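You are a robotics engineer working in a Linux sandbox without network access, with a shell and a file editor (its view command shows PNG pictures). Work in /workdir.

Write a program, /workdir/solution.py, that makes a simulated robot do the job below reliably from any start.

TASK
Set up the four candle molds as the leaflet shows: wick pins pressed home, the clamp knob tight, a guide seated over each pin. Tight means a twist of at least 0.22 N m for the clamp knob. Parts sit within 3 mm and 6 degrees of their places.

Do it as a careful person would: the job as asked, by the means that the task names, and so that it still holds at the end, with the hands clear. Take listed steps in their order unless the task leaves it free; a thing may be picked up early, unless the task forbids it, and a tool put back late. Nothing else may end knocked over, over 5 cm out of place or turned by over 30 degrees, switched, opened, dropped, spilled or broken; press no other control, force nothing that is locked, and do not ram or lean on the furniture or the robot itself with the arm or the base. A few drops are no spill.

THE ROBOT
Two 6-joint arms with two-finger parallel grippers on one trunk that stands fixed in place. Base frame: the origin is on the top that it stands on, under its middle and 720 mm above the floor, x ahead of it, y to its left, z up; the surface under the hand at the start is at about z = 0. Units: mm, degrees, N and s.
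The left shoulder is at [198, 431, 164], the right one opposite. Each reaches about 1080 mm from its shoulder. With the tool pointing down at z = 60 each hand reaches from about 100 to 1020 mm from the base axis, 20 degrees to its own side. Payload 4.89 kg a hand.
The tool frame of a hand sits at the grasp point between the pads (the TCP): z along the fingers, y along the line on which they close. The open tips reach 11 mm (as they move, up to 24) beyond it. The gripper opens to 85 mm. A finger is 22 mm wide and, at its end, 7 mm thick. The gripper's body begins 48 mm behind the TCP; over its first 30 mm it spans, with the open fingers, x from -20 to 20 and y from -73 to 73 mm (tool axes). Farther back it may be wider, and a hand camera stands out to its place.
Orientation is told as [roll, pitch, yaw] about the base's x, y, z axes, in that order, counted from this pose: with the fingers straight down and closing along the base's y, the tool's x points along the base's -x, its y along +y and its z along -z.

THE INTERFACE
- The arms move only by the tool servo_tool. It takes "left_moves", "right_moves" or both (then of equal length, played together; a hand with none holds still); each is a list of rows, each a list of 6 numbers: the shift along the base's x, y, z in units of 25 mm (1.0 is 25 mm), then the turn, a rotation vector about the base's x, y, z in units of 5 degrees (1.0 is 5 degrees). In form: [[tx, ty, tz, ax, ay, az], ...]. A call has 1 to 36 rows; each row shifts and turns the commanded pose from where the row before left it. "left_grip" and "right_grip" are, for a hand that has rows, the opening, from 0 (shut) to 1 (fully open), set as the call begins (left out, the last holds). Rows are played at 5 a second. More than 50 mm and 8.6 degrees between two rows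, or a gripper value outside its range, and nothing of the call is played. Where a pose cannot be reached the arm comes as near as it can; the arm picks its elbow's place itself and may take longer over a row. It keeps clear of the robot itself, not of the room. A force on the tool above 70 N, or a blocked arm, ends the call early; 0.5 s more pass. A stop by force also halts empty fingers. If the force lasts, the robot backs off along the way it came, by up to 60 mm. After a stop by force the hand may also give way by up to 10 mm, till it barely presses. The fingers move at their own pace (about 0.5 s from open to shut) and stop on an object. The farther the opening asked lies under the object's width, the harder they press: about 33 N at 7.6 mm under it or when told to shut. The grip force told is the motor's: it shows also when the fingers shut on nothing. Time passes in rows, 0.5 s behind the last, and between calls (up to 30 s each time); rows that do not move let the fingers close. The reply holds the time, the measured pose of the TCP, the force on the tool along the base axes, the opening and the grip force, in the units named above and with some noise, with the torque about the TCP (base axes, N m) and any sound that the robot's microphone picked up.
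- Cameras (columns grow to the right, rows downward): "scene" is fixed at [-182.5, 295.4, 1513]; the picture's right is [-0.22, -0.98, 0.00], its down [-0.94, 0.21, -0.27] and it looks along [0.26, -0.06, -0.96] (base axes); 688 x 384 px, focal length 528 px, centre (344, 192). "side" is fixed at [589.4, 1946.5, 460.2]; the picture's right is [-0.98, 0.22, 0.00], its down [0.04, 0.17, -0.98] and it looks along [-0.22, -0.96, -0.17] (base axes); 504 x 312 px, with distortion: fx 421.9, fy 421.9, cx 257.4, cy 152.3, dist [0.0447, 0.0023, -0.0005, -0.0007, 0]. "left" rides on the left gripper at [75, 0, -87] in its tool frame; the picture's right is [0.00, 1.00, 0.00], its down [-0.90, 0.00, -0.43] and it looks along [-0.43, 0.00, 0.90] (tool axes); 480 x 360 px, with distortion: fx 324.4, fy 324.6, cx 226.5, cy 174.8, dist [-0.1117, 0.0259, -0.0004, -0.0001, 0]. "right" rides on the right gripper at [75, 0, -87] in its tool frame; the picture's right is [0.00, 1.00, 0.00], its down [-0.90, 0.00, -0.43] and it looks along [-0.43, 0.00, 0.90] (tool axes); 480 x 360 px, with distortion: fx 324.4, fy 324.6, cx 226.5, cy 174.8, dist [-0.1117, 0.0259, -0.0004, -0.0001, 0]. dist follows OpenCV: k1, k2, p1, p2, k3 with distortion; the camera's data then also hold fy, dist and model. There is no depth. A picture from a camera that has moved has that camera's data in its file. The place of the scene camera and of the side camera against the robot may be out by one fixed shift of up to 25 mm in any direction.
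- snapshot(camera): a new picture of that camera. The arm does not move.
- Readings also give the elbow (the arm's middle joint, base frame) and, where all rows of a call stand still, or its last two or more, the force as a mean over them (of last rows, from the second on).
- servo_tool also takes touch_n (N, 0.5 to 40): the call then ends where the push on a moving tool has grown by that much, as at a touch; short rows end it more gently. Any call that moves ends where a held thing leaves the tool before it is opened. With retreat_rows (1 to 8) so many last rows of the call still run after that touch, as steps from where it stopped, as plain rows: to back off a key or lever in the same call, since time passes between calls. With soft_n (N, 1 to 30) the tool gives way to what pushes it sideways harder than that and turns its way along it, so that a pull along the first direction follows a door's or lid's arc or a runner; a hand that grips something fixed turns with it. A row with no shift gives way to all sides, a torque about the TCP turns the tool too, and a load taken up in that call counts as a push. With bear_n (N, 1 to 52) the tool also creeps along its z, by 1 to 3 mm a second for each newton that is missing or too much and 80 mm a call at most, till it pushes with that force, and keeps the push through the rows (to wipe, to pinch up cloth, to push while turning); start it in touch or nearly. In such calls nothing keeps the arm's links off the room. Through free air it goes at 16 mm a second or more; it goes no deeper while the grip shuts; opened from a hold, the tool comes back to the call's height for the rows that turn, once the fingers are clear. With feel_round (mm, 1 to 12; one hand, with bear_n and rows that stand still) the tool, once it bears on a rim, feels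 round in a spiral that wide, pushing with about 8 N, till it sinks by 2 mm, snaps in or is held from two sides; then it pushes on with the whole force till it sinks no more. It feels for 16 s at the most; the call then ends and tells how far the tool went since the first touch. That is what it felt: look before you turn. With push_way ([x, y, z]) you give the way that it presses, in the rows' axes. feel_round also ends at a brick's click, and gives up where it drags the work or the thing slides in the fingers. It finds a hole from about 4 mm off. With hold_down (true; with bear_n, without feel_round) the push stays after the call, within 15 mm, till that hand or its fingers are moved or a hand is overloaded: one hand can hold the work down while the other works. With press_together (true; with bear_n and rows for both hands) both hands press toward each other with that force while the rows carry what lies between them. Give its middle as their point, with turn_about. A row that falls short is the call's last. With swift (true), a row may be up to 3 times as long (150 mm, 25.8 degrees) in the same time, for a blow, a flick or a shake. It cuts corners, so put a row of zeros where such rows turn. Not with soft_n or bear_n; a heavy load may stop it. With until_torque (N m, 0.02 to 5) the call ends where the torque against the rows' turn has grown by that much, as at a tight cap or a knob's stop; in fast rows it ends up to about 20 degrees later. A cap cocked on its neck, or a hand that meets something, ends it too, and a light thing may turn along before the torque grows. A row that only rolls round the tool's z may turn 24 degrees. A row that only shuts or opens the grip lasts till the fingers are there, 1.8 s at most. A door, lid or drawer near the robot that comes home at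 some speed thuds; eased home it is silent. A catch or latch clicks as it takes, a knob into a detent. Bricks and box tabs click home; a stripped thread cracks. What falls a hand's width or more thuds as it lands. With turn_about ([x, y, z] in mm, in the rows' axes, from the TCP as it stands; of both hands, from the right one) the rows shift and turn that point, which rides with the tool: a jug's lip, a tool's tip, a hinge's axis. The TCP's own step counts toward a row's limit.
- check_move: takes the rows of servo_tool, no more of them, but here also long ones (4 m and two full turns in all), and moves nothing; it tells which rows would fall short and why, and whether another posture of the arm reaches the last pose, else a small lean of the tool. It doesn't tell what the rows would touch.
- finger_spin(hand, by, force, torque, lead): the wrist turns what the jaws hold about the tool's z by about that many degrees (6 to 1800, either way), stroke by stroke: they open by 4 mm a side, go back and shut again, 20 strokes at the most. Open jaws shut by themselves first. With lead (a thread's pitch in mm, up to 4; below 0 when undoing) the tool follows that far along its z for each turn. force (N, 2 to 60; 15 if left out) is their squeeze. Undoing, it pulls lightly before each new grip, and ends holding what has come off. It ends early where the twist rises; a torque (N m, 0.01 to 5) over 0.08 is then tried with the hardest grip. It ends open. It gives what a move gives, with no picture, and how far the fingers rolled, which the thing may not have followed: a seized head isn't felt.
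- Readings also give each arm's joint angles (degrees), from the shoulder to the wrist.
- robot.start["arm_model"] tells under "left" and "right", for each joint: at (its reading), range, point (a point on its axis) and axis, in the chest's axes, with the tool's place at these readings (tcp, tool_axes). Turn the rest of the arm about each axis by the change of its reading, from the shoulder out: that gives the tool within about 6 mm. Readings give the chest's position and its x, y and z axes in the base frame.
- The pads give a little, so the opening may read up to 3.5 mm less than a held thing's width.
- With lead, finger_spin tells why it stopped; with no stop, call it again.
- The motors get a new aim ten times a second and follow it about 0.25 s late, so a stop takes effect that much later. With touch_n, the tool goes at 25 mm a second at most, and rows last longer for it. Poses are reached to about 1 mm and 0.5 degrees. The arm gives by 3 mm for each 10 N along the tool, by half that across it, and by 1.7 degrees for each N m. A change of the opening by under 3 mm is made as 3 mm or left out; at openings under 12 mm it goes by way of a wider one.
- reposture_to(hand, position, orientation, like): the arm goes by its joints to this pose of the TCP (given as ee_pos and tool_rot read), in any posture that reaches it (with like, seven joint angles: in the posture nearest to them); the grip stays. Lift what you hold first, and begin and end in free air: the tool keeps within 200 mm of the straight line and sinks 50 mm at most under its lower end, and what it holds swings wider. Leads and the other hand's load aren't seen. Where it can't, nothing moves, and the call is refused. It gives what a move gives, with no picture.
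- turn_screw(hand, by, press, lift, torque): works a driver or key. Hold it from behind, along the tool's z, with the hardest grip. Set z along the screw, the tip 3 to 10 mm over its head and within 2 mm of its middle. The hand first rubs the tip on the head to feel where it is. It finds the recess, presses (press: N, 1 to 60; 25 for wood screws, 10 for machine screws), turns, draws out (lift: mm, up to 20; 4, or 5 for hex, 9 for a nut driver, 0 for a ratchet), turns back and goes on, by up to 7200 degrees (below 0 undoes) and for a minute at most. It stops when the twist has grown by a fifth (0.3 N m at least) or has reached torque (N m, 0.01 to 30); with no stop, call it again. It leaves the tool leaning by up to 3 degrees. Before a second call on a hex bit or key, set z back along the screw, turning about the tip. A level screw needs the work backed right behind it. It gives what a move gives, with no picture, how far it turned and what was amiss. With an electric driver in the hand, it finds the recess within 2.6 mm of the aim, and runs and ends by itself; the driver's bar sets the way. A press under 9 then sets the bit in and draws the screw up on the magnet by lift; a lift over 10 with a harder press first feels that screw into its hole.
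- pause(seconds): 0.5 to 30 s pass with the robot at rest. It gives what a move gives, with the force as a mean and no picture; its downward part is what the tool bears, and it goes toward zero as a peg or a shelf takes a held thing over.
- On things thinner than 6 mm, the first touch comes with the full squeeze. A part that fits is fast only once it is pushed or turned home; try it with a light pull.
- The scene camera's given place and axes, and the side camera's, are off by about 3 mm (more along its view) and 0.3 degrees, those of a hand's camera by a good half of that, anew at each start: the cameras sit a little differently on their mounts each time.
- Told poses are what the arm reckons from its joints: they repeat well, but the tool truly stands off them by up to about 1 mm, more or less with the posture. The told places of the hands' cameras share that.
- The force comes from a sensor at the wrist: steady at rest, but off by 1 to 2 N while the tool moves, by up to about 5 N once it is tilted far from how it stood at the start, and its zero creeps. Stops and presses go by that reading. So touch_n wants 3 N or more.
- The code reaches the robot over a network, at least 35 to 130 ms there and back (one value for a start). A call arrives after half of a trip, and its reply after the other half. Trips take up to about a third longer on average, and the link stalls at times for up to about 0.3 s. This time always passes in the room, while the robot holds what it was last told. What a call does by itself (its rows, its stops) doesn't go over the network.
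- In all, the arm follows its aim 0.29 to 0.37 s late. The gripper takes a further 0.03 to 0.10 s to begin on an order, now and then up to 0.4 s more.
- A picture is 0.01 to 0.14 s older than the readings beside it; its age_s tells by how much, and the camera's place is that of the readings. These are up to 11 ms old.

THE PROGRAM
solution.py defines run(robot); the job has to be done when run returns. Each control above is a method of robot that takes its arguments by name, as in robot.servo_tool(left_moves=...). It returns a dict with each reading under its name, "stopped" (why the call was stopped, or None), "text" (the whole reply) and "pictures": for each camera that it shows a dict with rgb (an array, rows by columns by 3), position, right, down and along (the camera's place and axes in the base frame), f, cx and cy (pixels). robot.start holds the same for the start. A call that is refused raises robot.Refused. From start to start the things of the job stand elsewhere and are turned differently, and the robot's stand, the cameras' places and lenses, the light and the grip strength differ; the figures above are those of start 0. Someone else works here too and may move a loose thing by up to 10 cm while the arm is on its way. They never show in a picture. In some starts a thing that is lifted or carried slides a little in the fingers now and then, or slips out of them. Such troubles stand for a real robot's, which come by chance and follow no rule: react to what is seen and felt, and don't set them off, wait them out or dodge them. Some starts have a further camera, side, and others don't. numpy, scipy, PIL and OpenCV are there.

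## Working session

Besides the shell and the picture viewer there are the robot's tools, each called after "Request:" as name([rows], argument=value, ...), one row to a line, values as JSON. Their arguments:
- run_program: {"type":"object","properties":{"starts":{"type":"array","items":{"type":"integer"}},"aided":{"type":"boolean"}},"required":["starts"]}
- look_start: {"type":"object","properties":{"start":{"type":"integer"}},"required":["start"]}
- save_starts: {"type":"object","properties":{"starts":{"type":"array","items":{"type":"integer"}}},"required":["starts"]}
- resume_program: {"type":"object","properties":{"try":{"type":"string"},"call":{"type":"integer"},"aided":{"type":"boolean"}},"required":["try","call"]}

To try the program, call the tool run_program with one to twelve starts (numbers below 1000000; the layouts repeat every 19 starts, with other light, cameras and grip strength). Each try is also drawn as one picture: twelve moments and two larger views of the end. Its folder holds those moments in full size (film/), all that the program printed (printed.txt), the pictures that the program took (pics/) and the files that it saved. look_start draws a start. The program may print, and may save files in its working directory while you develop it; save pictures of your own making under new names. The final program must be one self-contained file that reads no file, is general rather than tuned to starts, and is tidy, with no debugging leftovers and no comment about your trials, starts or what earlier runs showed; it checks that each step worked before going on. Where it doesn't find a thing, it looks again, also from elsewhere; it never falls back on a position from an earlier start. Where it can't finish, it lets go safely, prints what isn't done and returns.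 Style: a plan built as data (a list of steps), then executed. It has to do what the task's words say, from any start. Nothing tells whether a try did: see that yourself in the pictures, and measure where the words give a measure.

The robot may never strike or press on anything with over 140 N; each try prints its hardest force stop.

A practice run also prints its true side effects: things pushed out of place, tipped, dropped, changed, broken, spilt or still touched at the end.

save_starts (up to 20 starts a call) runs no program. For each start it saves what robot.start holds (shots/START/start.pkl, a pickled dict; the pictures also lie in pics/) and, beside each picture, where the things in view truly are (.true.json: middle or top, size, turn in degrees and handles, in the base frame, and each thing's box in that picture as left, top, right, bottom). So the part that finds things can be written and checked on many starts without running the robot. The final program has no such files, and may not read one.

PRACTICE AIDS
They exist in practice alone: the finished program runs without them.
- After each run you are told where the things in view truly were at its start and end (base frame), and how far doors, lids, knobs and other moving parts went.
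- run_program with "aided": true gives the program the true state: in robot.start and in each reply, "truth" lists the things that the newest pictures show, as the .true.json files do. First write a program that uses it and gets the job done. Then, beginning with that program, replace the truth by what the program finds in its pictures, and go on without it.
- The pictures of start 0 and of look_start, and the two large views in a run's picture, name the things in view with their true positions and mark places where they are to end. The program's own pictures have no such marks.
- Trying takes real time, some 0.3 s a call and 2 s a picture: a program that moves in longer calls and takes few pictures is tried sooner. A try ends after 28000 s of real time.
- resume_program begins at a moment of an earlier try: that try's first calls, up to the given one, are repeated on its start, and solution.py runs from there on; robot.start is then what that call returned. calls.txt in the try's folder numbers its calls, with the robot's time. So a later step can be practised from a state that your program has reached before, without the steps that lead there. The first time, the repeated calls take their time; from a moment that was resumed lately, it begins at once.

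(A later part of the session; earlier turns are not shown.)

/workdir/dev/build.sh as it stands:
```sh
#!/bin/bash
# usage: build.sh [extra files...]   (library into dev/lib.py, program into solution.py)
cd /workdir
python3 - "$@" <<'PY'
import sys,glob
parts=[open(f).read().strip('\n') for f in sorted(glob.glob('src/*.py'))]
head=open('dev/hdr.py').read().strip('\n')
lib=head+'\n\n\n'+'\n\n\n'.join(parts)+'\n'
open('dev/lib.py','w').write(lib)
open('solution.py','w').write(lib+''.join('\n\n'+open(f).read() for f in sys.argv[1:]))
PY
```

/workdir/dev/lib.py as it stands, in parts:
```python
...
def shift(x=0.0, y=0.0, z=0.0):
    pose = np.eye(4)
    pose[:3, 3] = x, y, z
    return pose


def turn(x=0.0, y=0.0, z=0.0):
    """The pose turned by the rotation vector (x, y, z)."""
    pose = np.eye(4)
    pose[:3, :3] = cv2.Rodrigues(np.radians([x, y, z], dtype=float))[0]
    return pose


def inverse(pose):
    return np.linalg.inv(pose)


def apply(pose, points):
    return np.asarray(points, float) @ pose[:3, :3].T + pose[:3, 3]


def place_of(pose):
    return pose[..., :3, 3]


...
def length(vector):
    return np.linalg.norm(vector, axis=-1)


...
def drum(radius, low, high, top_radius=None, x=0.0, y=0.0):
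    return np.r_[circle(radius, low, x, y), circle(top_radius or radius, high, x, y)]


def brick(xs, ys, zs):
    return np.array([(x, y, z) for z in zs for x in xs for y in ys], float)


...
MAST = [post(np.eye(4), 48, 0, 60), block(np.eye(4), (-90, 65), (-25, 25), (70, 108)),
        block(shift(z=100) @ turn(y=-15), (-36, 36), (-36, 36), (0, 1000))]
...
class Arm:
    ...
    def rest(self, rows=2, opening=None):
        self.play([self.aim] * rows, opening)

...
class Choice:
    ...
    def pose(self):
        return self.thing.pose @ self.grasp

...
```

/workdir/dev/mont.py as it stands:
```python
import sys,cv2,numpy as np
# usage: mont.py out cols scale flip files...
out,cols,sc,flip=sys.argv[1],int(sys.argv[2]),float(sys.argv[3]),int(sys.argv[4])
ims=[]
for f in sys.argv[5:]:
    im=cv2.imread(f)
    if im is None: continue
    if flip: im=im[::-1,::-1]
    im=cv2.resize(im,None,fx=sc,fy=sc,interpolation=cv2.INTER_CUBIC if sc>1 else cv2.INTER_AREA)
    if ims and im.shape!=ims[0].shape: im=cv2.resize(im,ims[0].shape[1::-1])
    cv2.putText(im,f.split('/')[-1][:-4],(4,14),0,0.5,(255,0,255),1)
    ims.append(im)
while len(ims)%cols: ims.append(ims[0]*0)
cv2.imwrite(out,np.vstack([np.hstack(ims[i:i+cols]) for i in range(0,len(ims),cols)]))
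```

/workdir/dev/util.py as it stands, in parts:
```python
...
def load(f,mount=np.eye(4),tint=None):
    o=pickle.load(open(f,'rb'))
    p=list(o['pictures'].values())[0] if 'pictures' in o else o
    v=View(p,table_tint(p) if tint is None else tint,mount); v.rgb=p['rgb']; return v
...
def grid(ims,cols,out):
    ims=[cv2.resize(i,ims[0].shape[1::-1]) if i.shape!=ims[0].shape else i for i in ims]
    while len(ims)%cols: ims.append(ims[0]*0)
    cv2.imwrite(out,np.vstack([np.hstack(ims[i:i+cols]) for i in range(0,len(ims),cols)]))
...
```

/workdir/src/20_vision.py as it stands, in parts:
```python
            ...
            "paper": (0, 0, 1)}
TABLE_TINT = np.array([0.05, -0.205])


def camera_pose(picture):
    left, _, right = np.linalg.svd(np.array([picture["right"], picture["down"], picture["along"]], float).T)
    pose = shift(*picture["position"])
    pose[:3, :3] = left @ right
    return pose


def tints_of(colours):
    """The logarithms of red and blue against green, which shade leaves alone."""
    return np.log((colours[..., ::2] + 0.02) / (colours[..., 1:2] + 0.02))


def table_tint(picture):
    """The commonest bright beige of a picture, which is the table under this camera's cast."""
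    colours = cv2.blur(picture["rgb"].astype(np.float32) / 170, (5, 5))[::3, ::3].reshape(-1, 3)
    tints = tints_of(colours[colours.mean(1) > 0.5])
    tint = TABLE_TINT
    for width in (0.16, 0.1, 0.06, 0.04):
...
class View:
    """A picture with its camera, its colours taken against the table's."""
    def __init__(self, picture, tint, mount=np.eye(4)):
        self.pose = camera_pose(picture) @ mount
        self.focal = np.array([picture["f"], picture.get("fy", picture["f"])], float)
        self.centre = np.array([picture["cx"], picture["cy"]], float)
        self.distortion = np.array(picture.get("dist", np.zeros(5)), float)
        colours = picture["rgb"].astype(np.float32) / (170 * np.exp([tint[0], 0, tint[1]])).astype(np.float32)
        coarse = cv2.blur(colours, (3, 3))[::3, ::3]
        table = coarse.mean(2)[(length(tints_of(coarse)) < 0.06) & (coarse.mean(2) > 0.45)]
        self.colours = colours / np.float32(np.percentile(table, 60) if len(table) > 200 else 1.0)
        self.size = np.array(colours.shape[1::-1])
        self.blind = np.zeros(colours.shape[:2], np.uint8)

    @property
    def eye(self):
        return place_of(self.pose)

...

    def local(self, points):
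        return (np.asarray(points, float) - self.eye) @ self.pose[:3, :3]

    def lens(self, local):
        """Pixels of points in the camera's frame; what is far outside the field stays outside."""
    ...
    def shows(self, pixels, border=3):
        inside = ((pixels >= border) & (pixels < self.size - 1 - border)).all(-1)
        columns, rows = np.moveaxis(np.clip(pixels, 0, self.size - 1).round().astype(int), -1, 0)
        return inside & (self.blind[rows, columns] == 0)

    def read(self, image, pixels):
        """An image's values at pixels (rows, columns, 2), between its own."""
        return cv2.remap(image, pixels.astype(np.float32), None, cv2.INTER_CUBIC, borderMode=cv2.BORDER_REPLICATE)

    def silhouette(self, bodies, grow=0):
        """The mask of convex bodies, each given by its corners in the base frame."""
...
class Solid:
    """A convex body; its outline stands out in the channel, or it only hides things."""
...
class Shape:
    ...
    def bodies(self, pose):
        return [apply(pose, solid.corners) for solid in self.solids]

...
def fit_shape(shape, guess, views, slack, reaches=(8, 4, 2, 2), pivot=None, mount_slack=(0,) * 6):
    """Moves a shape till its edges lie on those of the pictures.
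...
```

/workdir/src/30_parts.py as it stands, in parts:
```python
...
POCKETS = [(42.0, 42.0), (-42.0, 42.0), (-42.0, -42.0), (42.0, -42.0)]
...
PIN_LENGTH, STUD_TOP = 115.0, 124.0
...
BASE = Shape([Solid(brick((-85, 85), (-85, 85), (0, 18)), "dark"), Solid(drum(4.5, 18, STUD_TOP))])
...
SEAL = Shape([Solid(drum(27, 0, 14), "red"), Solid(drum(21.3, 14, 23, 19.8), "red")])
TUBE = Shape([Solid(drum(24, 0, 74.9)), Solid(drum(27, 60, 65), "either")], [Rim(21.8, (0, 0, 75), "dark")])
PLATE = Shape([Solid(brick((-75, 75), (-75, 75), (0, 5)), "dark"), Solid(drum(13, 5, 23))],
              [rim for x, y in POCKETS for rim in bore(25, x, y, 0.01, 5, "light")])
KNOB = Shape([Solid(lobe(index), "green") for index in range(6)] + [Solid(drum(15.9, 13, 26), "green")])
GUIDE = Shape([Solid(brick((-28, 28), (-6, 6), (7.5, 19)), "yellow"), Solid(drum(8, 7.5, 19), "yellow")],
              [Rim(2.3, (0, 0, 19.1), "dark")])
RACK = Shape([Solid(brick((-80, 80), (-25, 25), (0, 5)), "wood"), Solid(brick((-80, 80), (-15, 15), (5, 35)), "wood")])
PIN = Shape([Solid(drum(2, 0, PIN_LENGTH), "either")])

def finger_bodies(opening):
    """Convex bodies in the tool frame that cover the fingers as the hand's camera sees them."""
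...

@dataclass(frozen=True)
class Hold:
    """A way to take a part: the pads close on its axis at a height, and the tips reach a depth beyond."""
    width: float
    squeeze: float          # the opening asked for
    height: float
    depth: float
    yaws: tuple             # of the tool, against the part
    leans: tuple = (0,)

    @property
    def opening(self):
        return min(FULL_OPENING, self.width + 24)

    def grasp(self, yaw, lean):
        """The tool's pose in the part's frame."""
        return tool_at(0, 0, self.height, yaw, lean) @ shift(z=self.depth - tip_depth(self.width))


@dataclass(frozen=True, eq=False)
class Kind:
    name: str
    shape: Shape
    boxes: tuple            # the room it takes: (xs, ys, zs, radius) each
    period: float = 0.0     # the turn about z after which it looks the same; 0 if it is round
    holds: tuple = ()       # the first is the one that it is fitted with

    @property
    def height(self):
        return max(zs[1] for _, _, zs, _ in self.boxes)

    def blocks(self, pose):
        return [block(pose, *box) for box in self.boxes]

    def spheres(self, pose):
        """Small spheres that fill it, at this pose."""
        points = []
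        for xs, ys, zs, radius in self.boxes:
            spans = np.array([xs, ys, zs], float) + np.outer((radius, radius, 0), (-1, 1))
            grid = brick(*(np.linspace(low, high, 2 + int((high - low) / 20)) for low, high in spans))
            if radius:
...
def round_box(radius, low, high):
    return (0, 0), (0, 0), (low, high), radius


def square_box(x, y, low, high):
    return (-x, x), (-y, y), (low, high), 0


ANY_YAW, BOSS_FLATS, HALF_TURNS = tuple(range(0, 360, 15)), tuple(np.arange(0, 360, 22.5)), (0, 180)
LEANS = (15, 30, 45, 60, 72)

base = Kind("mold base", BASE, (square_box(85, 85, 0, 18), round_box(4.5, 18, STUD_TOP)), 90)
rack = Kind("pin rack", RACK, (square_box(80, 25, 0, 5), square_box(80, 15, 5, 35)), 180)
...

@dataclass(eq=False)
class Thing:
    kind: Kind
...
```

```bash
cd /workdir; python3 - <<'E'
import re
p='src/20_vision.py'; s=open(p).read()
s=s.replace('''TABLE_TINT = np.array([0.05, -0.205])

''','''TABLE_TINT = np.array([0.05, -0.205])


def ramp(values, start, end):
    return np.clip((values - start) / (end - start), 0.0, 1.0)


# How much a pixel looks like a material, from its red and blue tints and its brightness.
MATERIALS = {
    "red": lambda red, blue, light: ramp(red, 0.42, 0.62),
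    "yellow": lambda red, blue, light: ramp(blue, -0.48, -0.68) * ramp(red, 0.5, 0.35),
    "green": lambda red, blue, light: ramp(red, -0.25, -0.42) * ramp(blue, 0.05, -0.05),
    "slate": lambda red, blue, light: ramp(blue - red, 0.2, 0.32) * ramp(blue, 0.05, 0.12),
    "black": lambda red, blue, light: ramp(light, 0.5, 0.36) * ramp(np.abs(red), 0.4, 0.3),
    "wood": lambda red, blue, light: ramp(red - blue, 0.22, 0.36) * ramp(red, 0.65, 0.5) * ramp(blue, -0.8, -0.6),
    "metal": lambda red, blue, light: ramp(blue - red, 0.02, 0.08) * ramp(blue - red, 0.36, 0.26) * ramp(light, 0.3, 0.45),
    "hollow": lambda red, blue, light: ramp(light, 0.8, 0.5) * ramp(np.abs(blue - red), 0.36, 0.24),
    "paper": lambda red, blue, light: ramp(blue - red, 0.06, 0.12) * ramp(light, 0.55, 0.7)}

''')
s=s.replace('''        self.blind = np.zeros(colours.shape[:2], np.uint8)
''','''        self.blind = np.zeros(colours.shape[:2], np.uint8)
        self.materials = {}
''')
s=s.replace('''    def local(self, points):''','''    def material(self, name):
        if name not in self.materials:
            colours = cv2.GaussianBlur(self.colours, (0, 0), 0.7)
            self.materials[name] = MATERIALS[name](*np.moveaxis(tints_of(colours), 2, 0), colours.mean(2))
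        return self.materials[name]

    def local(self, points):''')
open(p,'w').write(s)

p='src/30_parts.py'; s=open(p).read()
s=s.replace('''@dataclass(frozen=True, eq=False)
class Kind:
    name: str
    shape: Shape
    boxes: tuple            # the room it takes: (xs, ys, zs, radius) each
    period: float = 0.0     # the turn about z after which it looks the same; 0 if it is round
    holds: tuple = ()       # the first is the one that it is fitted with
''','''@dataclass(frozen=True)
class Mark:
    """A patch of a material that shows from above at a height: a rounded rectangle, perhaps with holes."""
    material: str
    height: float
    half: tuple
    radius: float = 0.0
    holes: tuple = ()       # (x, y, radius) each

    def depth(self, points):
        """How far level points lie outside the patch; below zero within it."""
        out = np.abs(points) - self.half
        depth = length(np.maximum(out, 0)) + np.minimum(out.max(-1), 0) - self.radius
        for x, y, radius in self.holes:
            depth = np.maximum(depth, radius - length(points - (x, y)))
        return depth


@dataclass(frozen=True, eq=False)
class Rest:
    """A way in which a part lies on the table."""
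    shape: Shape
    marks: tuple
    period: float = 0.0     # the turn about the vertical after which it looks the same; 0 if it is round
    holds: tuple = ()
    attitude: np.ndarray = field(default_factory=lambda: np.eye(4))


@dataclass(frozen=True, eq=False)
class Kind:
    name: str
    count: int
    boxes: tuple            # the room it takes: (xs, ys, zs, radius) each
    rests: tuple            # the first is the upright one, and its first hold is the one for fitting

    @property
    def upright(self):
        return self.rests[0]

    def rest_at(self, pose):
        return max(self.rests, key=lambda rest: rest.attitude[2, :3] @ pose[2, :3])
''')
i=s.index('base = Kind(')
j=s.index('@dataclass(eq=False)\nclass Thing')
s=s[:i]+'''base = Kind("mold base", 1, (square_box(85, 85, 0, 18), round_box(4.5, 18, STUD_TOP)), (
    Rest(BASE, (Mark("slate", 18, (84, 84)),), 90),))
rack = Kind("pin rack", 1, (square_box(80, 25, 0, 5), square_box(80, 15, 5, 35)), (
    Rest(RACK, (Mark("wood", 20, (80, 22)),), 180),))
leaflet = Kind("leaflet", 1, (((0, 30), (-212, 212), (0, 330), 0),), (
    Rest(LEAFLET, (Mark("paper", 8, (14, 208)),), 360, attitude=shift(x=-12) @ turn(y=36)),))
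seal = Kind("rubber seal", 4, (round_box(27, 0, 14), round_box(21.3, 14, 23)), (
    Rest(SEAL, (Mark("red", 14, (0, 0), 26),), 0, (Hold(53, 48.5, 14, 6, ANY_YAW), Hold(53, 47, 14, 5, ANY_YAW, LEANS))),))
pin = Kind("wick pin", 4, (round_box(2, 0, PIN_LENGTH),), (
    Rest(PIN, (), 0, (Hold(4, 0, 69, 24.4, ANY_YAW),)),))
tube = Kind("mold tube", 4, (round_box(24, 0, 75), round_box(27, 60, 65)), (
    Rest(TUBE, (Mark("hollow", 75, (0, 0), 20), Mark("metal", 71, (0, 0), 27, ((0, 0, 21),))), 0,
         (Hold(54, 42, 62.5, 12, ANY_YAW), Hold(54, 42, 62.5, 14, ANY_YAW, LEANS))),
    Rest(LYING_TUBE, (Mark("metal", 30, (36, 23)),), 360, (Hold(48, 36, 42, 10, HALF_TURNS, (45, 55, 35)),),
         shift(-37.5, 0, 24) @ turn(y=87.2))))
plate = Kind("clamp plate", 1, (square_box(75, 75, 0, 5), round_box(13, 5, 23)), (
    Rest(PLATE, (Mark("black", 5, (74, 74), 0, tuple((x, y, 25) for x, y in POCKETS)),), 90,
         (Hold(24, 0, 15, 7.5, BOSS_FLATS), Hold(24, 0, 21, 5, BOSS_FLATS, LEANS[:3]))),))
knob = Kind("clamp knob", 1, (round_box(18.6, 13, 26), round_box(11, 0, 13)), (
    Rest(KNOB, (Mark("green", 21, (0, 0), 17),), 60,
         (Hold(34, 20, 20, 10, KNOB_FLATS), Hold(34, 20, 20, 8, KNOB_FLATS, LEANS))),))
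guide = Kind("pin guide", 4, (square_box(28, 8, 0, 19),), (
    Rest(GUIDE, (Mark("yellow", 14, (27, 6.5)),), 180,
         (Hold(56, 46, 13, 7, (90, 270)), Hold(56, 46, 16, 6, (90, 270), LEANS), Hold(16, 5, 13, 7, HALF_TURNS))),))


'''+s[j:]
s=s.replace('''LEANS = (15, 30, 45, 60, 72)''','''KNOB_FLATS, LEANS = tuple(range(0, 360, 60)), (15, 30, 45, 60, 72)''')
s=s.replace('''PIN = Shape(''','''LYING_TUBE = Shape([Solid(drum(24, 0, 74.9), "either"), Solid(drum(27, 60, 65), "either")])
LEAFLET = Shape([Solid(brick((0, 1), (-210, 210), (0, 328)), "paper")])
PIN = Shape(''')
open(p,'w').write(s)
E
cat > src/50_finding.py <<'E'
# ---------------------------------------------------------------------------
# Finding parts: the pictures are laid flat on the table and searched for each
# part's marks; where these show, the part's shape is fitted.
# ---------------------------------------------------------------------------

TABLE = (-90.0, 630.0), (-820.0, 820.0)
PITCH = 2.5


def evidence(views, material, points):
    """From 1 where the points show the material to -1 where they show another; 0 where they are hidden."""
    total, weights = np.zeros((2, *points.shape[:2]), np.float32)
    for view in views:
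        local = view.local(points)
        pixels = view.lens(local)
        steepness = np.maximum(view.eye[2] - points[..., 2], 0) / length(local)
        weight = view.shows(pixels) * (local[..., 2] > 0) * (steepness ** 10 + 0.002)
        total += weight * (2 * view.read(view.material(material), pixels).clip(0, 1) - 1)
        weights += weight
    return total / (weights + 1e-6)


def marked_places(rest, views, region, level, least=0.3):
    """The places (score, pose) in a region at which the marks show, the plainest first."""
    xs, ys = (np.arange(low, high, PITCH) for low, high in region)
    flat = np.stack(np.meshgrid(xs, ys, indexing="ij"), -1)
    maps = [evidence(views, mark.material, np.dstack([flat, np.full(flat.shape[:2], level + mark.height)]))
            for mark in rest.marks]
    size = max(length(np.array(mark.half)) + mark.radius for mark in rest.marks)
    span = np.arange(-(cells := int((size + 10) / PITCH)), cells + 1) * PITCH
    around = np.stack(np.meshgrid(span, span, indexing="ij"), -1)
    yaws = np.arange(0, rest.period or 1, min(15, 400 / size))
    scores = np.zeros((len(yaws), *flat.shape[:2]), np.float32)
    for score, yaw in zip(scores, yaws):
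        for mark, shown in zip(rest.marks, maps):
            depth = mark.depth(around @ turn(z=yaw)[:2, :2])
            for layer, part, weight in ((shown, depth <= 0, 1.0), (np.maximum(shown, 0), abs(depth - 6) < 3.5, -1.0)):
                kernel = (part / part.sum() * weight / len(maps)).astype(np.float32)
                score += cv2.filter2D(layer, -1, kernel, borderType=cv2.BORDER_CONSTANT)
    best, places = scores.max(0), []
    while best.max() >= least and len(places) < 10:
        i, j = np.unravel_index(best.argmax(), best.shape)
        places.append((float(best[i, j]), shift(xs[i], ys[j], level) @ turn(z=yaws[scores[:, i, j].argmax()])))
        best[length(flat - flat[i, j]) < max(25, 0.9 * size)] = -1
    return places


def refit(rest, pose, views, wide=False):
    """Fits a part that rests on a level top to the pictures that show it best."""
    def merit(view):
        pixels = view.pixels(np.vstack(rest.shape.bodies(pose)))
        return view.shows(pixels).mean() ** 3 / length(view.eye - place_of(pose))

    views = sorted(views, key=merit, reverse=True)[:3]
    reach = 3 if not wide else np.clip(4000 / length(views[0].eye - place_of(pose)), 5, 24)
    return fit_shape(rest.shape, pose, views, (reach, reach, 0, 0, 0, 6 if rest.period else 0),
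                     (reach * 1.5, reach, 4, 2, 2), pivot=shift(*place_of(pose @ inverse(rest.attitude))))
E
cat > dev/sd.py <<'E'
import sys; sys.path.insert(0,'/workdir/dev')
from util import *
def ball(s):
    d=np.array([[0,0,1],[0,0,-1]]+[[np.cos(a)*c,np.sin(a)*c,z] for c,z in((.7,.7),(1,0),(.7,-.7)) for a in np.arange(8)*np.pi/4])
    return s[:3]+s[3]*d
def survey(n):
    d=pickle.load(open(glob.glob(f'/workdir/runs/02*_start{n}/survey.pkl')[0],'rb')); vs=[]; tr={}
    for o in d:
        v=View(o['picture'],o['tint']); v.rgb=o['picture']['rgb']; v.name=o['name']+str(o['i'])
        sp=np.vstack([o['own'][:31],o['other']])
        v.blind=v.silhouette([apply(o['tool'],b) for b in finger_bodies(85)],4)|v.silhouette([ball(s) for s in sp]+[apply(b.pose,brick(*[(-h-r,h+r) for h,r in zip(b.half,(b.radius,b.radius,0))])) for b in MAST])
        vs.append(v)
        for t in o['truth']: tr[(t['name'],tuple(t['centre']))]=t
    return vs,list(tr.values())
if __name__=='__main__':
  kinds=[k for k in (leaflet,base,rack,plate,seal,tube,knob,guide) if k.name.split()[-1] in sys.argv[1:]]
  for k in kinds:
    print(k.name)
    for n in [0,1,2,3,4,5,6,7,8,9,14]:
      vs,tr=survey(n); out=[]; t0=time.time()
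      T=[t for t in tr if t['name']==k.name]
      for ri,r in enumerate(k.rests):
        for sc,p in marked_places(r,vs,TABLE,0,0.15):
            f=refit(r,p@r.attitude,vs,True); c=place_of(f.pose@inverse(r.attitude))
            e=min([length(c[:2]-t['centre'][:2]) for t in T],default=-1)
            out.append('%s%.2f/%.2f/%.1f:%s'%('L'*ri,sc,f.match,f.seen,'%.0f'%e if 0<=e<12 else '(%.0f,%.0f)'%tuple(c[:2])))
      print('  ',n,len(T),' '.join(out),'%.1fs'%(time.time()-t0))
E
bash dev/build.sh; python3 dev/sd.py base rack plate knob leaflet
```

```text
leaflet
   0 0 0.49/0.09/0.2:(353,-760) 0.32/0.12/0.2:(451,-581) 0.29/0.18/0.1:(159,-768) 0.26/0.12/0.1:(543,-762) 0.17/0.33/0.1:(593,271) 3.5s
   1 1 0.59/0.22/0.2:(350,-758) 0.38/0.31/0.1:(159,-767) 0.29/0.47/0.0:(541,-756) 0.27/0.22/0.2:(570,-5) 3.5s
   2 0 0.46/0.14/0.1:(358,-756) 0.26/0.13/0.1:(171,-762) 0.24/0.05/0.1:(547,-755) 0.17/0.19/0.2:(620,198) 3.5s
   3 0 0.42/0.17/0.2:(353,-761) 0.23/0.17/0.0:(543,-760) 0.23/0.14/0.2:(535,46) 0.19/0.23/0.1:(164,-768) 3.5s
   4 0 0.49/0.25/0.2:(350,-756) 0.31/0.20/0.2:(453,-581) 0.28/0.31/0.0:(152,-764) 0.26/0.31/0.1:(543,-759) 0.21/0.37/0.1:(598,299) 3.5s
   5 0 0.48/0.31/0.1:(348,-766) 0.29/0.22/0.1:(165,-766) 0.26/0.18/0.2:(458,-583) 0.26/0.27/0.0:(537,-766) 3.4s
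   6 0 0.47/0.00/0.1:(350,-755) 0.29/0.04/0.1:(160,-761) 0.29/0.09/0.2:(457,-584) 0.26/0.10/0.1:(541,-756) 0.19/0.20/0.3:(568,155) 3.4s
   7 0 0.47/0.36/0.1:(350,-755) 0.29/0.30/0.1:(168,-766) 0.27/0.15/0.2:(440,-586) 0.26/0.17/0.1:(540,-760) 3.5s
   8 0 0.57/0.43/0.1:(350,-758) 0.38/0.34/0.0:(160,-765) 0.35/0.11/0.3:(532,108) 0.28/0.22/0.1:(540,-755) 3.4s
   9 0 0.50/0.09/0.2:(352,-760) 0.29/0.00/0.1:(160,-767) 0.28/0.11/0.3:(562,252) 0.27/0.05/0.1:(542,-759) 0.22/0.27/0.1:(445,-597) 3.5s
   14 0 0.60/0.39/0.1:(358,-757) 0.37/0.42/0.0:(534,-761) 0.37/0.44/0.1:(158,-773) 0.22/0.59/0.1:(547,-77) 3.5s
mold base
   0 1 0.93/0.64/1.0:5 0.7s
   1 1 0.97/0.73/0.6:2 0.7s
   2 1 0.98/0.63/0.9:3 0.7s
   3 1 0.96/0.81/0.9:1 0.7s
   4 1 0.97/0.81/1.0:1 0.7s
   5 1 0.95/0.77/1.0:2 0.7s
   6 1 0.95/0.96/1.0:2 0.7s
   7 1 0.90/0.62/1.0:1 0.7s
   8 1 0.97/0.99/0.5:0 0.7s
   9 1 0.98/0.67/1.0:2 0.7s
   14 1 0.97/0.61/0.6:1 0.7s
pin rack
   0 0 0.83/0.59/0.7:(282,-50) 0.8s
   1 0 0.81/0.91/1.0:(217,-190) 0.39/0.09/0.6:(483,758) 0.20/0.23/0.6:(402,757) 0.8s
   2 0 0.71/0.91/1.0:(283,-119) 0.33/0.72/0.3:(490,825) 0.8s
   3 0 0.88/0.91/1.0:(297,-131) 0.36/0.76/0.3:(479,821) 0.16/0.53/0.2:(563,821) 0.8s
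   4 0 0.81/0.71/0.8:(217,4) 0.8s
   5 0 0.90/0.64/0.7:(280,-0) 0.8s
   6 0 0.64/0.78/0.8:(221,-28) 0.8s
   7 0 0.80/0.67/0.8:(211,-3) 0.8s
   8 0 0.81/0.64/1.0:(157,-184) 0.40/0.04/0.6:(471,775) 0.26/0.00/0.6:(395,762) 0.8s
   9 0 0.83/0.57/0.6:(267,-7) 0.8s
   14 0 0.82/0.88/1.0:(223,-207) 0.37/0.06/0.6:(474,767) 0.18/0.15/0.6:(401,755) 0.8s
clamp plate
   0 1 0.82/0.74/1.0:4 0.7s
   1 1 0.92/0.75/1.0:2 0.29/0.31/0.2:(587,777) 0.17/0.22/0.6:(470,773) 0.8s
   2 1 0.89/0.90/0.7:1 0.7s
   3 1 0.94/0.90/1.0:1 0.7s
   4 1 0.78/0.61/1.0:2 0.7s
   5 1 0.83/0.79/1.0:1 0.7s
   6 1 0.92/0.99/0.8:3 0.7s
   7 1 0.77/0.73/1.0:4 0.7s
   8 1 0.95/0.83/1.0:2 0.30/0.30/0.3:(559,775) 0.20/0.30/0.6:(462,774) 0.8s
   9 1 0.84/0.69/1.0:3 0.7s
   14 1 0.94/0.63/0.9:4 0.30/0.33/0.3:(558,773) 0.22/0.24/0.6:(457,771) 0.17/0.33/0.6:(326,772) 0.9s
clamp knob
   0 0 0.84/0.51/0.8:(474,43) 0.4s
   1 1 0.93/0.70/1.0:2 0.4s
   2 0 0.94/0.65/0.8:(453,71) 0.4s
   3 0 0.98/0.62/1.0:(475,-15) 0.4s
   4 0 0.95/0.69/0.9:(426,2) 0.4s
   5 0 0.92/0.65/1.0:(138,109) 0.4s
   6 1 0.97/0.87/0.8:2 0.4s
   7 1 0.88/0.50/1.0:4 0.4s
   8 0 0.93/0.66/0.9:(447,-216) 0.4s
   9 0 0.93/0.46/0.9:(478,0) 0.4s
   14 0 0.93/0.64/0.7:(437,-269) 0.4s
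```

```bash
cd /workdir; python3 dev/sd.py seal tube guide
```

```text
rubber seal
   0 4 0.96/0.71/1.0:4 0.95/0.67/1.0:5 0.95/0.69/0.9:4 0.94/0.71/1.0:3 0.4s
   1 4 0.97/0.76/1.0:2 0.97/0.90/0.3:2 0.94/0.73/1.0:3 0.93/0.79/1.0:1 0.4s
   2 4 0.98/0.73/0.9:2 0.97/0.70/1.0:0 0.96/0.98/1.0:2 0.95/0.94/1.0:0 0.4s
   3 4 0.97/0.99/1.0:1 0.95/1.00/0.7:1 0.94/0.99/0.8:1 0.85/0.96/0.7:1 0.4s
   4 4 0.94/0.87/1.0:1 0.94/0.91/1.0:1 0.94/0.91/1.0:1 0.93/0.85/1.0:2 0.4s
   5 4 0.97/0.78/1.0:2 0.97/0.58/1.0:2 0.96/0.57/0.8:3 0.95/0.73/1.0:2 0.4s
   6 4 0.96/1.00/1.0:2 0.96/0.99/1.0:0 0.95/0.96/1.0:1 0.93/0.92/1.0:1 0.4s
   7 4 0.90/0.79/1.0:1 0.88/0.68/0.8:1 0.87/0.76/1.0:1 0.86/0.72/1.0:1 0.4s
   8 4 0.92/0.99/1.0:1 0.92/1.00/1.0:0 0.91/0.96/1.0:0 0.90/0.95/1.0:0 0.4s
   9 4 0.94/0.91/1.0:2 0.93/0.94/1.0:1 0.92/0.79/0.8:1 0.91/0.93/1.0:2 0.4s
   14 4 0.97/0.68/0.9:3 0.93/0.63/1.0:2 0.93/0.71/1.0:2 0.92/0.61/1.0:1 0.4s
mold tube
   0 4 0.83/0.66/1.0:3 0.76/0.65/1.0:4 0.73/0.61/1.0:3 0.69/0.87/0.6:3 0.16/0.24/0.2:(120,-484) L0.67/0.41/0.1:(591,-570) L0.58/0.00/0.1:(518,-738) L0.57/0.57/0.8:(535,423) L0.54/0.00/0.2:(148,-730) L0.53/0.39/0.2:(84,-513) L0.52/0.38/0.5:(586,446) L0.49/0.67/0.5:(547,224) L0.49/0.36/0.5:(601,331) L0.49/0.49/0.1:(604,247) L0.48/0.27/0.5:(-15,777) 1.9s
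   1 4 0.80/0.66/1.0:3 0.79/0.66/1.0:2 0.75/0.77/1.0:1 0.71/0.77/1.0:3 L0.78/0.53/0.3:(573,-170) L0.69/0.48/0.1:(145,-735) L0.57/0.41/0.1:(510,-735) L0.49/0.29/0.7:(-9,653) L0.49/0.27/0.2:(464,-735) L0.48/0.33/0.2:(193,-736) L0.47/0.31/0.3:(378,-735) L0.46/0.28/0.2:(250,-735) L0.43/0.38/0.3:(317,-736) L0.42/0.42/0.7:(-18,523) 1.9s
   2 4 0.87/0.61/1.0:1 0.86/0.83/1.0:2 0.85/0.82/1.0:1 0.81/0.67/1.0:2 L0.58/0.00/0.1:(512,-735) L0.56/0.46/0.6:(556,368) L0.55/0.20/0.5:(594,372) L0.55/0.30/0.1:(614,243) L0.54/0.00/0.1:(161,-739) L0.54/0.38/0.2:(171,-612) L0.40/0.46/0.4:(563,236) L0.38/0.18/0.3:(456,-630) L0.36/0.28/0.3:(603,330) L0.33/0.00/0.1:(494,-699) 1.8s
   3 4 0.88/0.91/1.0:0 0.82/0.89/1.0:0 0.82/0.92/1.0:1 0.74/0.92/0.7:1 L0.71/0.60/0.3:(540,17) L0.65/0.60/0.3:(559,-144) L0.64/0.53/0.5:(541,210) L0.58/0.00/0.1:(514,-738) L0.57/0.45/0.2:(602,236) L0.54/0.00/0.1:(162,-745) L0.54/0.44/0.3:(540,54) L0.50/0.31/0.2:(154,-634) L0.49/0.24/0.6:(-9,740) L0.39/0.15/0.3:(446,-645) 1.8s
   4 4 0.82/0.88/0.9:1 0.81/0.75/1.0:1 0.80/0.90/0.8:1 0.78/0.85/1.0:1 0.20/0.38/0.3:(127,-478) 0.15/0.33/0.4:(191,-545) L0.70/0.61/0.1:(597,-565) L0.67/0.42/0.7:(498,124) L0.66/0.43/0.6:(596,476) L0.62/0.41/0.3:(102,-500) L0.56/0.00/0.1:(521,-733) L0.54/0.00/0.1:(145,-730) L0.52/0.44/0.1:(595,244) L0.49/0.36/0.6:(531,272) L0.47/0.53/0.6:(168,-510) L0.44/0.13/0.5:(-14,776) 2.0s
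   5 4 0.65/0.54/1.0:3 0.63/0.48/1.0:3 0.51/0.47/1.0:3 0.33/0.63/1.0:1 0.20/0.38/0.4:(132,-473) L0.74/0.81/0.3:(541,28) L0.65/0.54/0.1:(592,-567) L0.59/0.46/0.2:(82,-515) L0.58/0.00/0.1:(511,-741) L0.55/0.43/0.6:(556,368) L0.53/0.35/0.5:(576,381) L0.53/0.55/0.1:(607,240) L0.53/0.00/0.1:(162,-738) L0.49/0.52/0.4:(549,216) L0.43/0.00/0.4:(70,795) 1.9s
   6 4 0.78/0.84/0.9:3 0.72/0.74/1.0:0 0.67/0.89/1.0:1 0.63/0.88/0.9:1 0.18/0.29/0.4:(135,-468) 0.17/0.54/0.2:(528,22) 0.15/0.21/0.4:(188,-526) L0.67/0.37/0.4:(593,338) L0.65/0.50/0.1:(593,-570) L0.58/0.00/0.1:(515,-732) L0.54/0.00/0.1:(165,-735) L0.53/0.34/0.2:(92,-514) L0.48/0.72/0.3:(559,-18) L0.46/0.30/0.6:(164,-513) L0.43/0.52/0.3:(614,309) L0.41/0.31/0.3:(159,-587) L0.40/0.20/0.5:(430,-573) 2.0s
   7 4 0.85/0.69/1.0:3 0.77/0.62/0.9:2 0.72/0.81/0.7:0 0.62/0.72/1.0:1 0.21/0.34/0.3:(122,-484) L0.82/0.75/0.4:(543,-43) L0.73/0.46/0.3:(596,307) L0.67/0.67/0.1:(590,-575) L0.58/0.00/0.1:(514,-735) L0.54/0.00/0.2:(161,-733) L0.53/0.46/0.2:(81,-514) L0.46/0.51/0.2:(608,285) L0.41/0.38/0.3:(157,-581) L0.41/0.00/0.4:(57,794) L0.40/0.33/0.5:(433,-573) 1.9s
   8 4 0.90/0.90/1.0:0 0.87/0.92/1.0:1 0.83/0.84/1.0:1 0.82/0.94/0.9:1 0.23/0.55/0.2:(546,192) L0.66/0.43/0.4:(540,-50) L0.58/0.00/0.1:(515,-735) L0.54/0.00/0.1:(162,-740) L0.54/0.46/0.4:(563,275) L0.51/0.46/0.2:(593,263) L0.50/0.55/0.3:(534,86) L0.48/0.24/0.7:(-10,652) L0.47/0.21/0.3:(399,-730) L0.47/0.20/0.3:(334,-730) L0.46/0.16/0.2:(462,-730) 1.9s
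   9 4 0.86/0.94/0.9:1 0.82/0.80/1.0:1 0.80/0.90/1.0:2 0.74/0.86/0.7:1 0.22/0.25/0.4:(187,-546) 0.21/0.26/0.3:(127,-484) 0.17/0.00/0.2:(104,-476) 0.17/0.19/0.4:(184,-579) L0.74/0.45/0.5:(600,438) L0.67/0.25/0.1:(594,-572) L0.58/0.47/0.3:(101,-510) L0.57/0.00/0.1:(515,-735) L0.53/0.00/0.1:(165,-738) L0.51/0.36/0.3:(603,264) L0.47/0.39/0.4:(598,401) L0.43/0.25/0.6:(170,-509) L0.42/0.41/0.4:(590,287) L0.42/0.19/0.4:(-16,777) 1.9s
   14 4 0.81/0.74/0.9:2 0.76/0.84/1.0:2 0.75/0.80/1.0:2 L0.70/0.43/0.2:(152,-738) L0.68/0.61/0.6:(555,-254) L0.65/0.56/0.3:(547,-107) L0.61/0.66/1.0:3 L0.59/0.28/0.1:(515,-734) L0.58/0.58/0.3:(548,-38) L0.52/0.43/0.5:(593,-251) L0.49/0.42/0.3:(306,-728) L0.48/0.27/0.7:(-10,650) L0.45/0.50/0.2:(181,-737) 1.8s
pin guide
   0 4 0.88/0.77/0.9:3 0.83/0.68/1.0:5 0.30/0.55/1.0:4 0.16/0.63/1.0:4 0.6s
   1 4 0.83/0.87/0.4:1 0.76/0.66/0.9:1 0.70/0.74/1.0:2 0.47/0.81/1.0:2 0.6s
   2 4 0.71/0.61/1.0:2 0.29/0.62/1.0:2 0.20/0.68/1.0:2 0.6s
   3 4 0.87/0.97/0.6:0 0.78/0.93/0.8:0 0.73/0.96/1.0:0 0.27/0.84/1.0:0 0.6s
   4 4 0.87/0.66/0.7:2 0.84/0.89/1.0:2 0.46/0.71/1.0:0 0.28/0.61/1.0:2 0.6s
   5 4 0.83/0.80/1.0:3 0.72/0.80/0.9:3 0.71/0.67/1.0:3 0.43/0.59/1.0:2 0.6s
   6 4 0.88/0.84/1.0:1 0.86/0.90/0.9:1 0.61/0.88/1.0:2 0.42/0.89/1.0:2 0.6s
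   7 4 0.77/0.78/0.9:2 0.70/0.68/1.0:3 0.69/0.78/1.0:2 0.41/0.69/1.0:3 0.6s
   8 4 0.59/0.47/1.0:3 0.53/0.58/1.0:3 0.40/0.58/1.0:3 0.6s
   9 4 0.81/1.00/0.6:2 0.46/0.74/1.0:1 0.31/0.58/1.0:3 0.6s
   14 4 0.86/0.81/0.5:2 0.73/0.62/0.7:2 0.68/0.90/0.6:3 0.58/0.59/1.0:4 0.6s
```

```bash
cd /workdir; cat > dev/sd2.py <<'E'
from sd import *
for n in [0,2,5,8,9]:
    vs,tr=survey(n)
    for t in tr:
        if t['name']=='pin guide':
            out=[]
            for v in vs:
                P=shift(*t['centre'][:2],19)@turn(z=t['yaw']); px=v.pixels(apply(P,[(15,0,0),(-15,0,0)]))
                if v.shows(px,8).all():
                    c=v.read(v.colours,px[None])[0].mean(0); out.append('%.2f,%.2f,%.1f'%(*tints_of(c),c.mean()))
            print(n,t['centre'][:2],' | '.join(out))
vs,tr=survey(5); ims=[]
for v in vs[:4]:
    ims+=[np.ascontiguousarray(v.rgb[:,:,::-1]),cv2.cvtColor((v.material('metal')*255*(1-.6*v.blind)+v.blind*40).astype(np.uint8),cv2.COLOR_GRAY2BGR)]
grid(ims,4,'/workdir/dev/a.png')
E
cd dev; python3 sd2.py
```

```text
0 [131.0, -51.0] 0.14,-0.79,0.8 | 0.09,-0.54,1.0 | 0.12,-0.63,0.9 | 0.11,-0.64,1.0
0 [121.0, 187.0] 0.14,-0.62,0.8 | 0.14,-0.61,0.9 | 0.12,-0.63,0.9 | 0.10,-0.76,1.0
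0 [477.0, -160.0] 0.14,-0.98,0.8 | 0.15,-1.19,0.8
0 [455.0, 146.0] 0.14,-1.10,0.8 | 0.15,-1.05,0.8 | 0.14,-1.06,0.9
2 [143.0, -32.0] 0.15,-0.96,0.8 | -0.00,-0.61,1.0 | -0.02,-0.55,0.9 | 0.01,-0.74,0.9 | 0.00,-0.59,0.9
2 [427.0, -178.0] 0.08,-0.83,0.9 | 0.09,-0.93,0.8 | 0.15,-1.05,0.8
2 [179.0, 135.0] 0.16,-0.93,0.8 | 0.12,-0.65,0.9 | 0.13,-0.76,0.9 | 0.11,-0.65,1.0 | -0.02,-0.69,0.9
2 [182.0, -193.0] -0.02,-0.53,1.0 | -0.01,-0.69,0.9 | 0.04,-0.83,0.9 | 0.08,-0.89,0.9
5 [29.0, 90.0] 0.15,-0.88,0.8 | 0.12,-0.75,0.9 | 0.09,-0.60,1.0
5 [426.0, 187.0] 0.14,-0.96,0.8 | 0.13,-0.94,0.8 | 0.16,-1.02,0.8
5 [201.0, 348.0] 0.16,-0.96,0.7 | 0.11,-0.58,0.9 | 0.11,-0.66,0.9 | 0.17,-1.07,0.6 | 0.10,-0.59,1.0
5 [471.0, -113.0] 0.13,-0.88,0.9 | 0.14,-0.99,0.8 | 0.13,-1.15,0.8
8 [330.0, -295.0] 0.12,-0.66,0.9 | 0.14,-1.01,0.8 | 0.15,-1.00,0.8 | 0.16,-1.04,0.7
8 [312.0, -167.0] 0.10,-0.58,1.1 | 0.12,-0.73,0.9 | 0.12,-0.70,1.0 | 0.15,-1.09,0.8
8 [201.0, -46.0] 0.13,-0.98,0.9 | 0.10,-0.56,1.1 | 0.09,-0.55,1.0 | 0.10,-0.61,1.0 | 0.11,-0.67,1.0
8 [381.0, -214.0] 0.11,-0.71,1.0 | 0.14,-1.01,0.8 | 0.14,-0.90,0.9 | 0.16,-1.08,0.7
9 [141.0, -115.0] 0.15,-0.96,0.8 | 0.12,-0.60,1.0 | 0.12,-0.62,0.9 | 0.12,-0.59,1.0 | 0.14,-0.83,0.9
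9 [72.0, 155.0] 0.15,-0.77,0.8 | 0.14,-0.70,0.8 | 0.12,-0.68,0.9 | 0.09,-0.39,1.1
9 [439.0, 285.0] 0.15,-1.01,0.8 | 0.15,-0.90,0.8
9 [587.0, -41.0] 
```

View /workdir/dev/a.png

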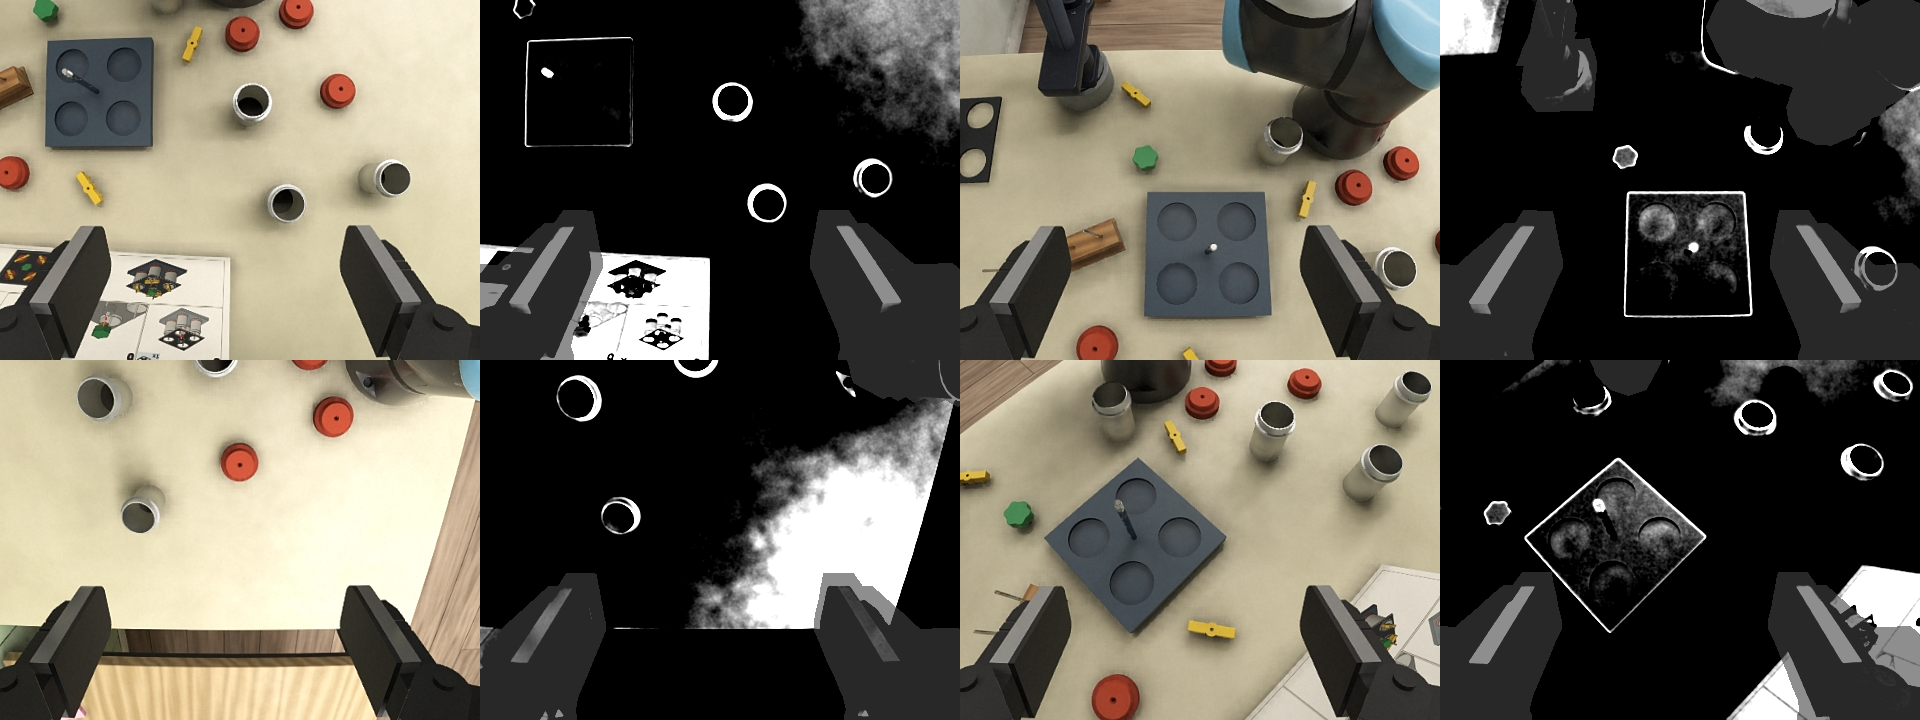

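```bash
cd /workdir; ls runs/01[3-9]*/*.png | grep -v film | tr '\n' ' ' | sed 's#runs/##g; s#_start8##g' | cut -c1-2500; f(){ ls runs/01*/$1.png | tail -1; }; python3 dev/mont.py dev/a.png 4 1 0 $(f s_over) $(f p_hover) $(f p_over) $(f tube2_over) $(f tube3_done) $(f plate_over) $(f plate_over2) $(f plate_done) $(f knob_over) $(f g0_over) $(f g1_over2) $(f g1_done)
```

```text
013/p_done.png 013/seal0_hover.png 013/seal0_lift.png 014/pin0_lift.png 014/pin1_lift.png 014/pin2_lift.png 014/seal1_at.png 014/seal1_hover.png 014/seal1_lift.png 014/seal2_at.png 014/seal2_hover.png 014/seal2_lift.png 014/seal2r_at.png 014/seal2r_hover.png 014/seal2r_lift.png 014/tube0_at.png 014/tube0_done.png 014/tube0_hover.png 014/tube0_lift.png 014/tube0_over.png 014/tube1_at.png 014/tube1_done.png 014/tube1_hover.png 014/tube1_lift.png 014/tube1_over.png 014/tube2_at.png 014/tube2_done.png 014/tube2_hover.png 014/tube2_lift.png 014/tube2_over.png 014/tube3_at.png 014/tube3_done.png 014/tube3_hover.png 014/tube3_lift.png 014/tube3_over.png 015/knob_at.png 015/knob_far.png 015/knob_hover.png 015/knob_lift.png 015/knob_on.png 015/knob_over.png 015/plate_at.png 015/plate_done.png 015/plate_hover.png 015/plate_in.png 015/plate_lift.png 015/plate_over.png 015/plate_over2.png 015/plater_at.png 015/plater_hover.png 015/plater_lift.png 016/knob_at.png 016/knob_hover.png 016/knob_lift.png 016/knob_on.png 016/knob_over.png 016/plate_at.png 016/plate_done.png 016/plate_hover.png 016/plate_in.png 016/plate_lift.png 016/plate_over.png 016/plate_over2.png 016/plater_at.png 016/plater_hover.png 016/plater_lift.png 017/spin0.png 017/spin1.png 017/spin2.png 018/after.png 019/g0_done.png 019/g0_in.png 019/g0_over.png 019/g0_over2.png 019/g1_done.png 019/g1_in.png 019/g1_over.png 019/g1_over2.png 019/guide0_at.png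 019/guide0_hover.png 019/guide0_lift.png 019/guide1_at.png 019/guide1_hover.png 019/guide1_lift.png 
```

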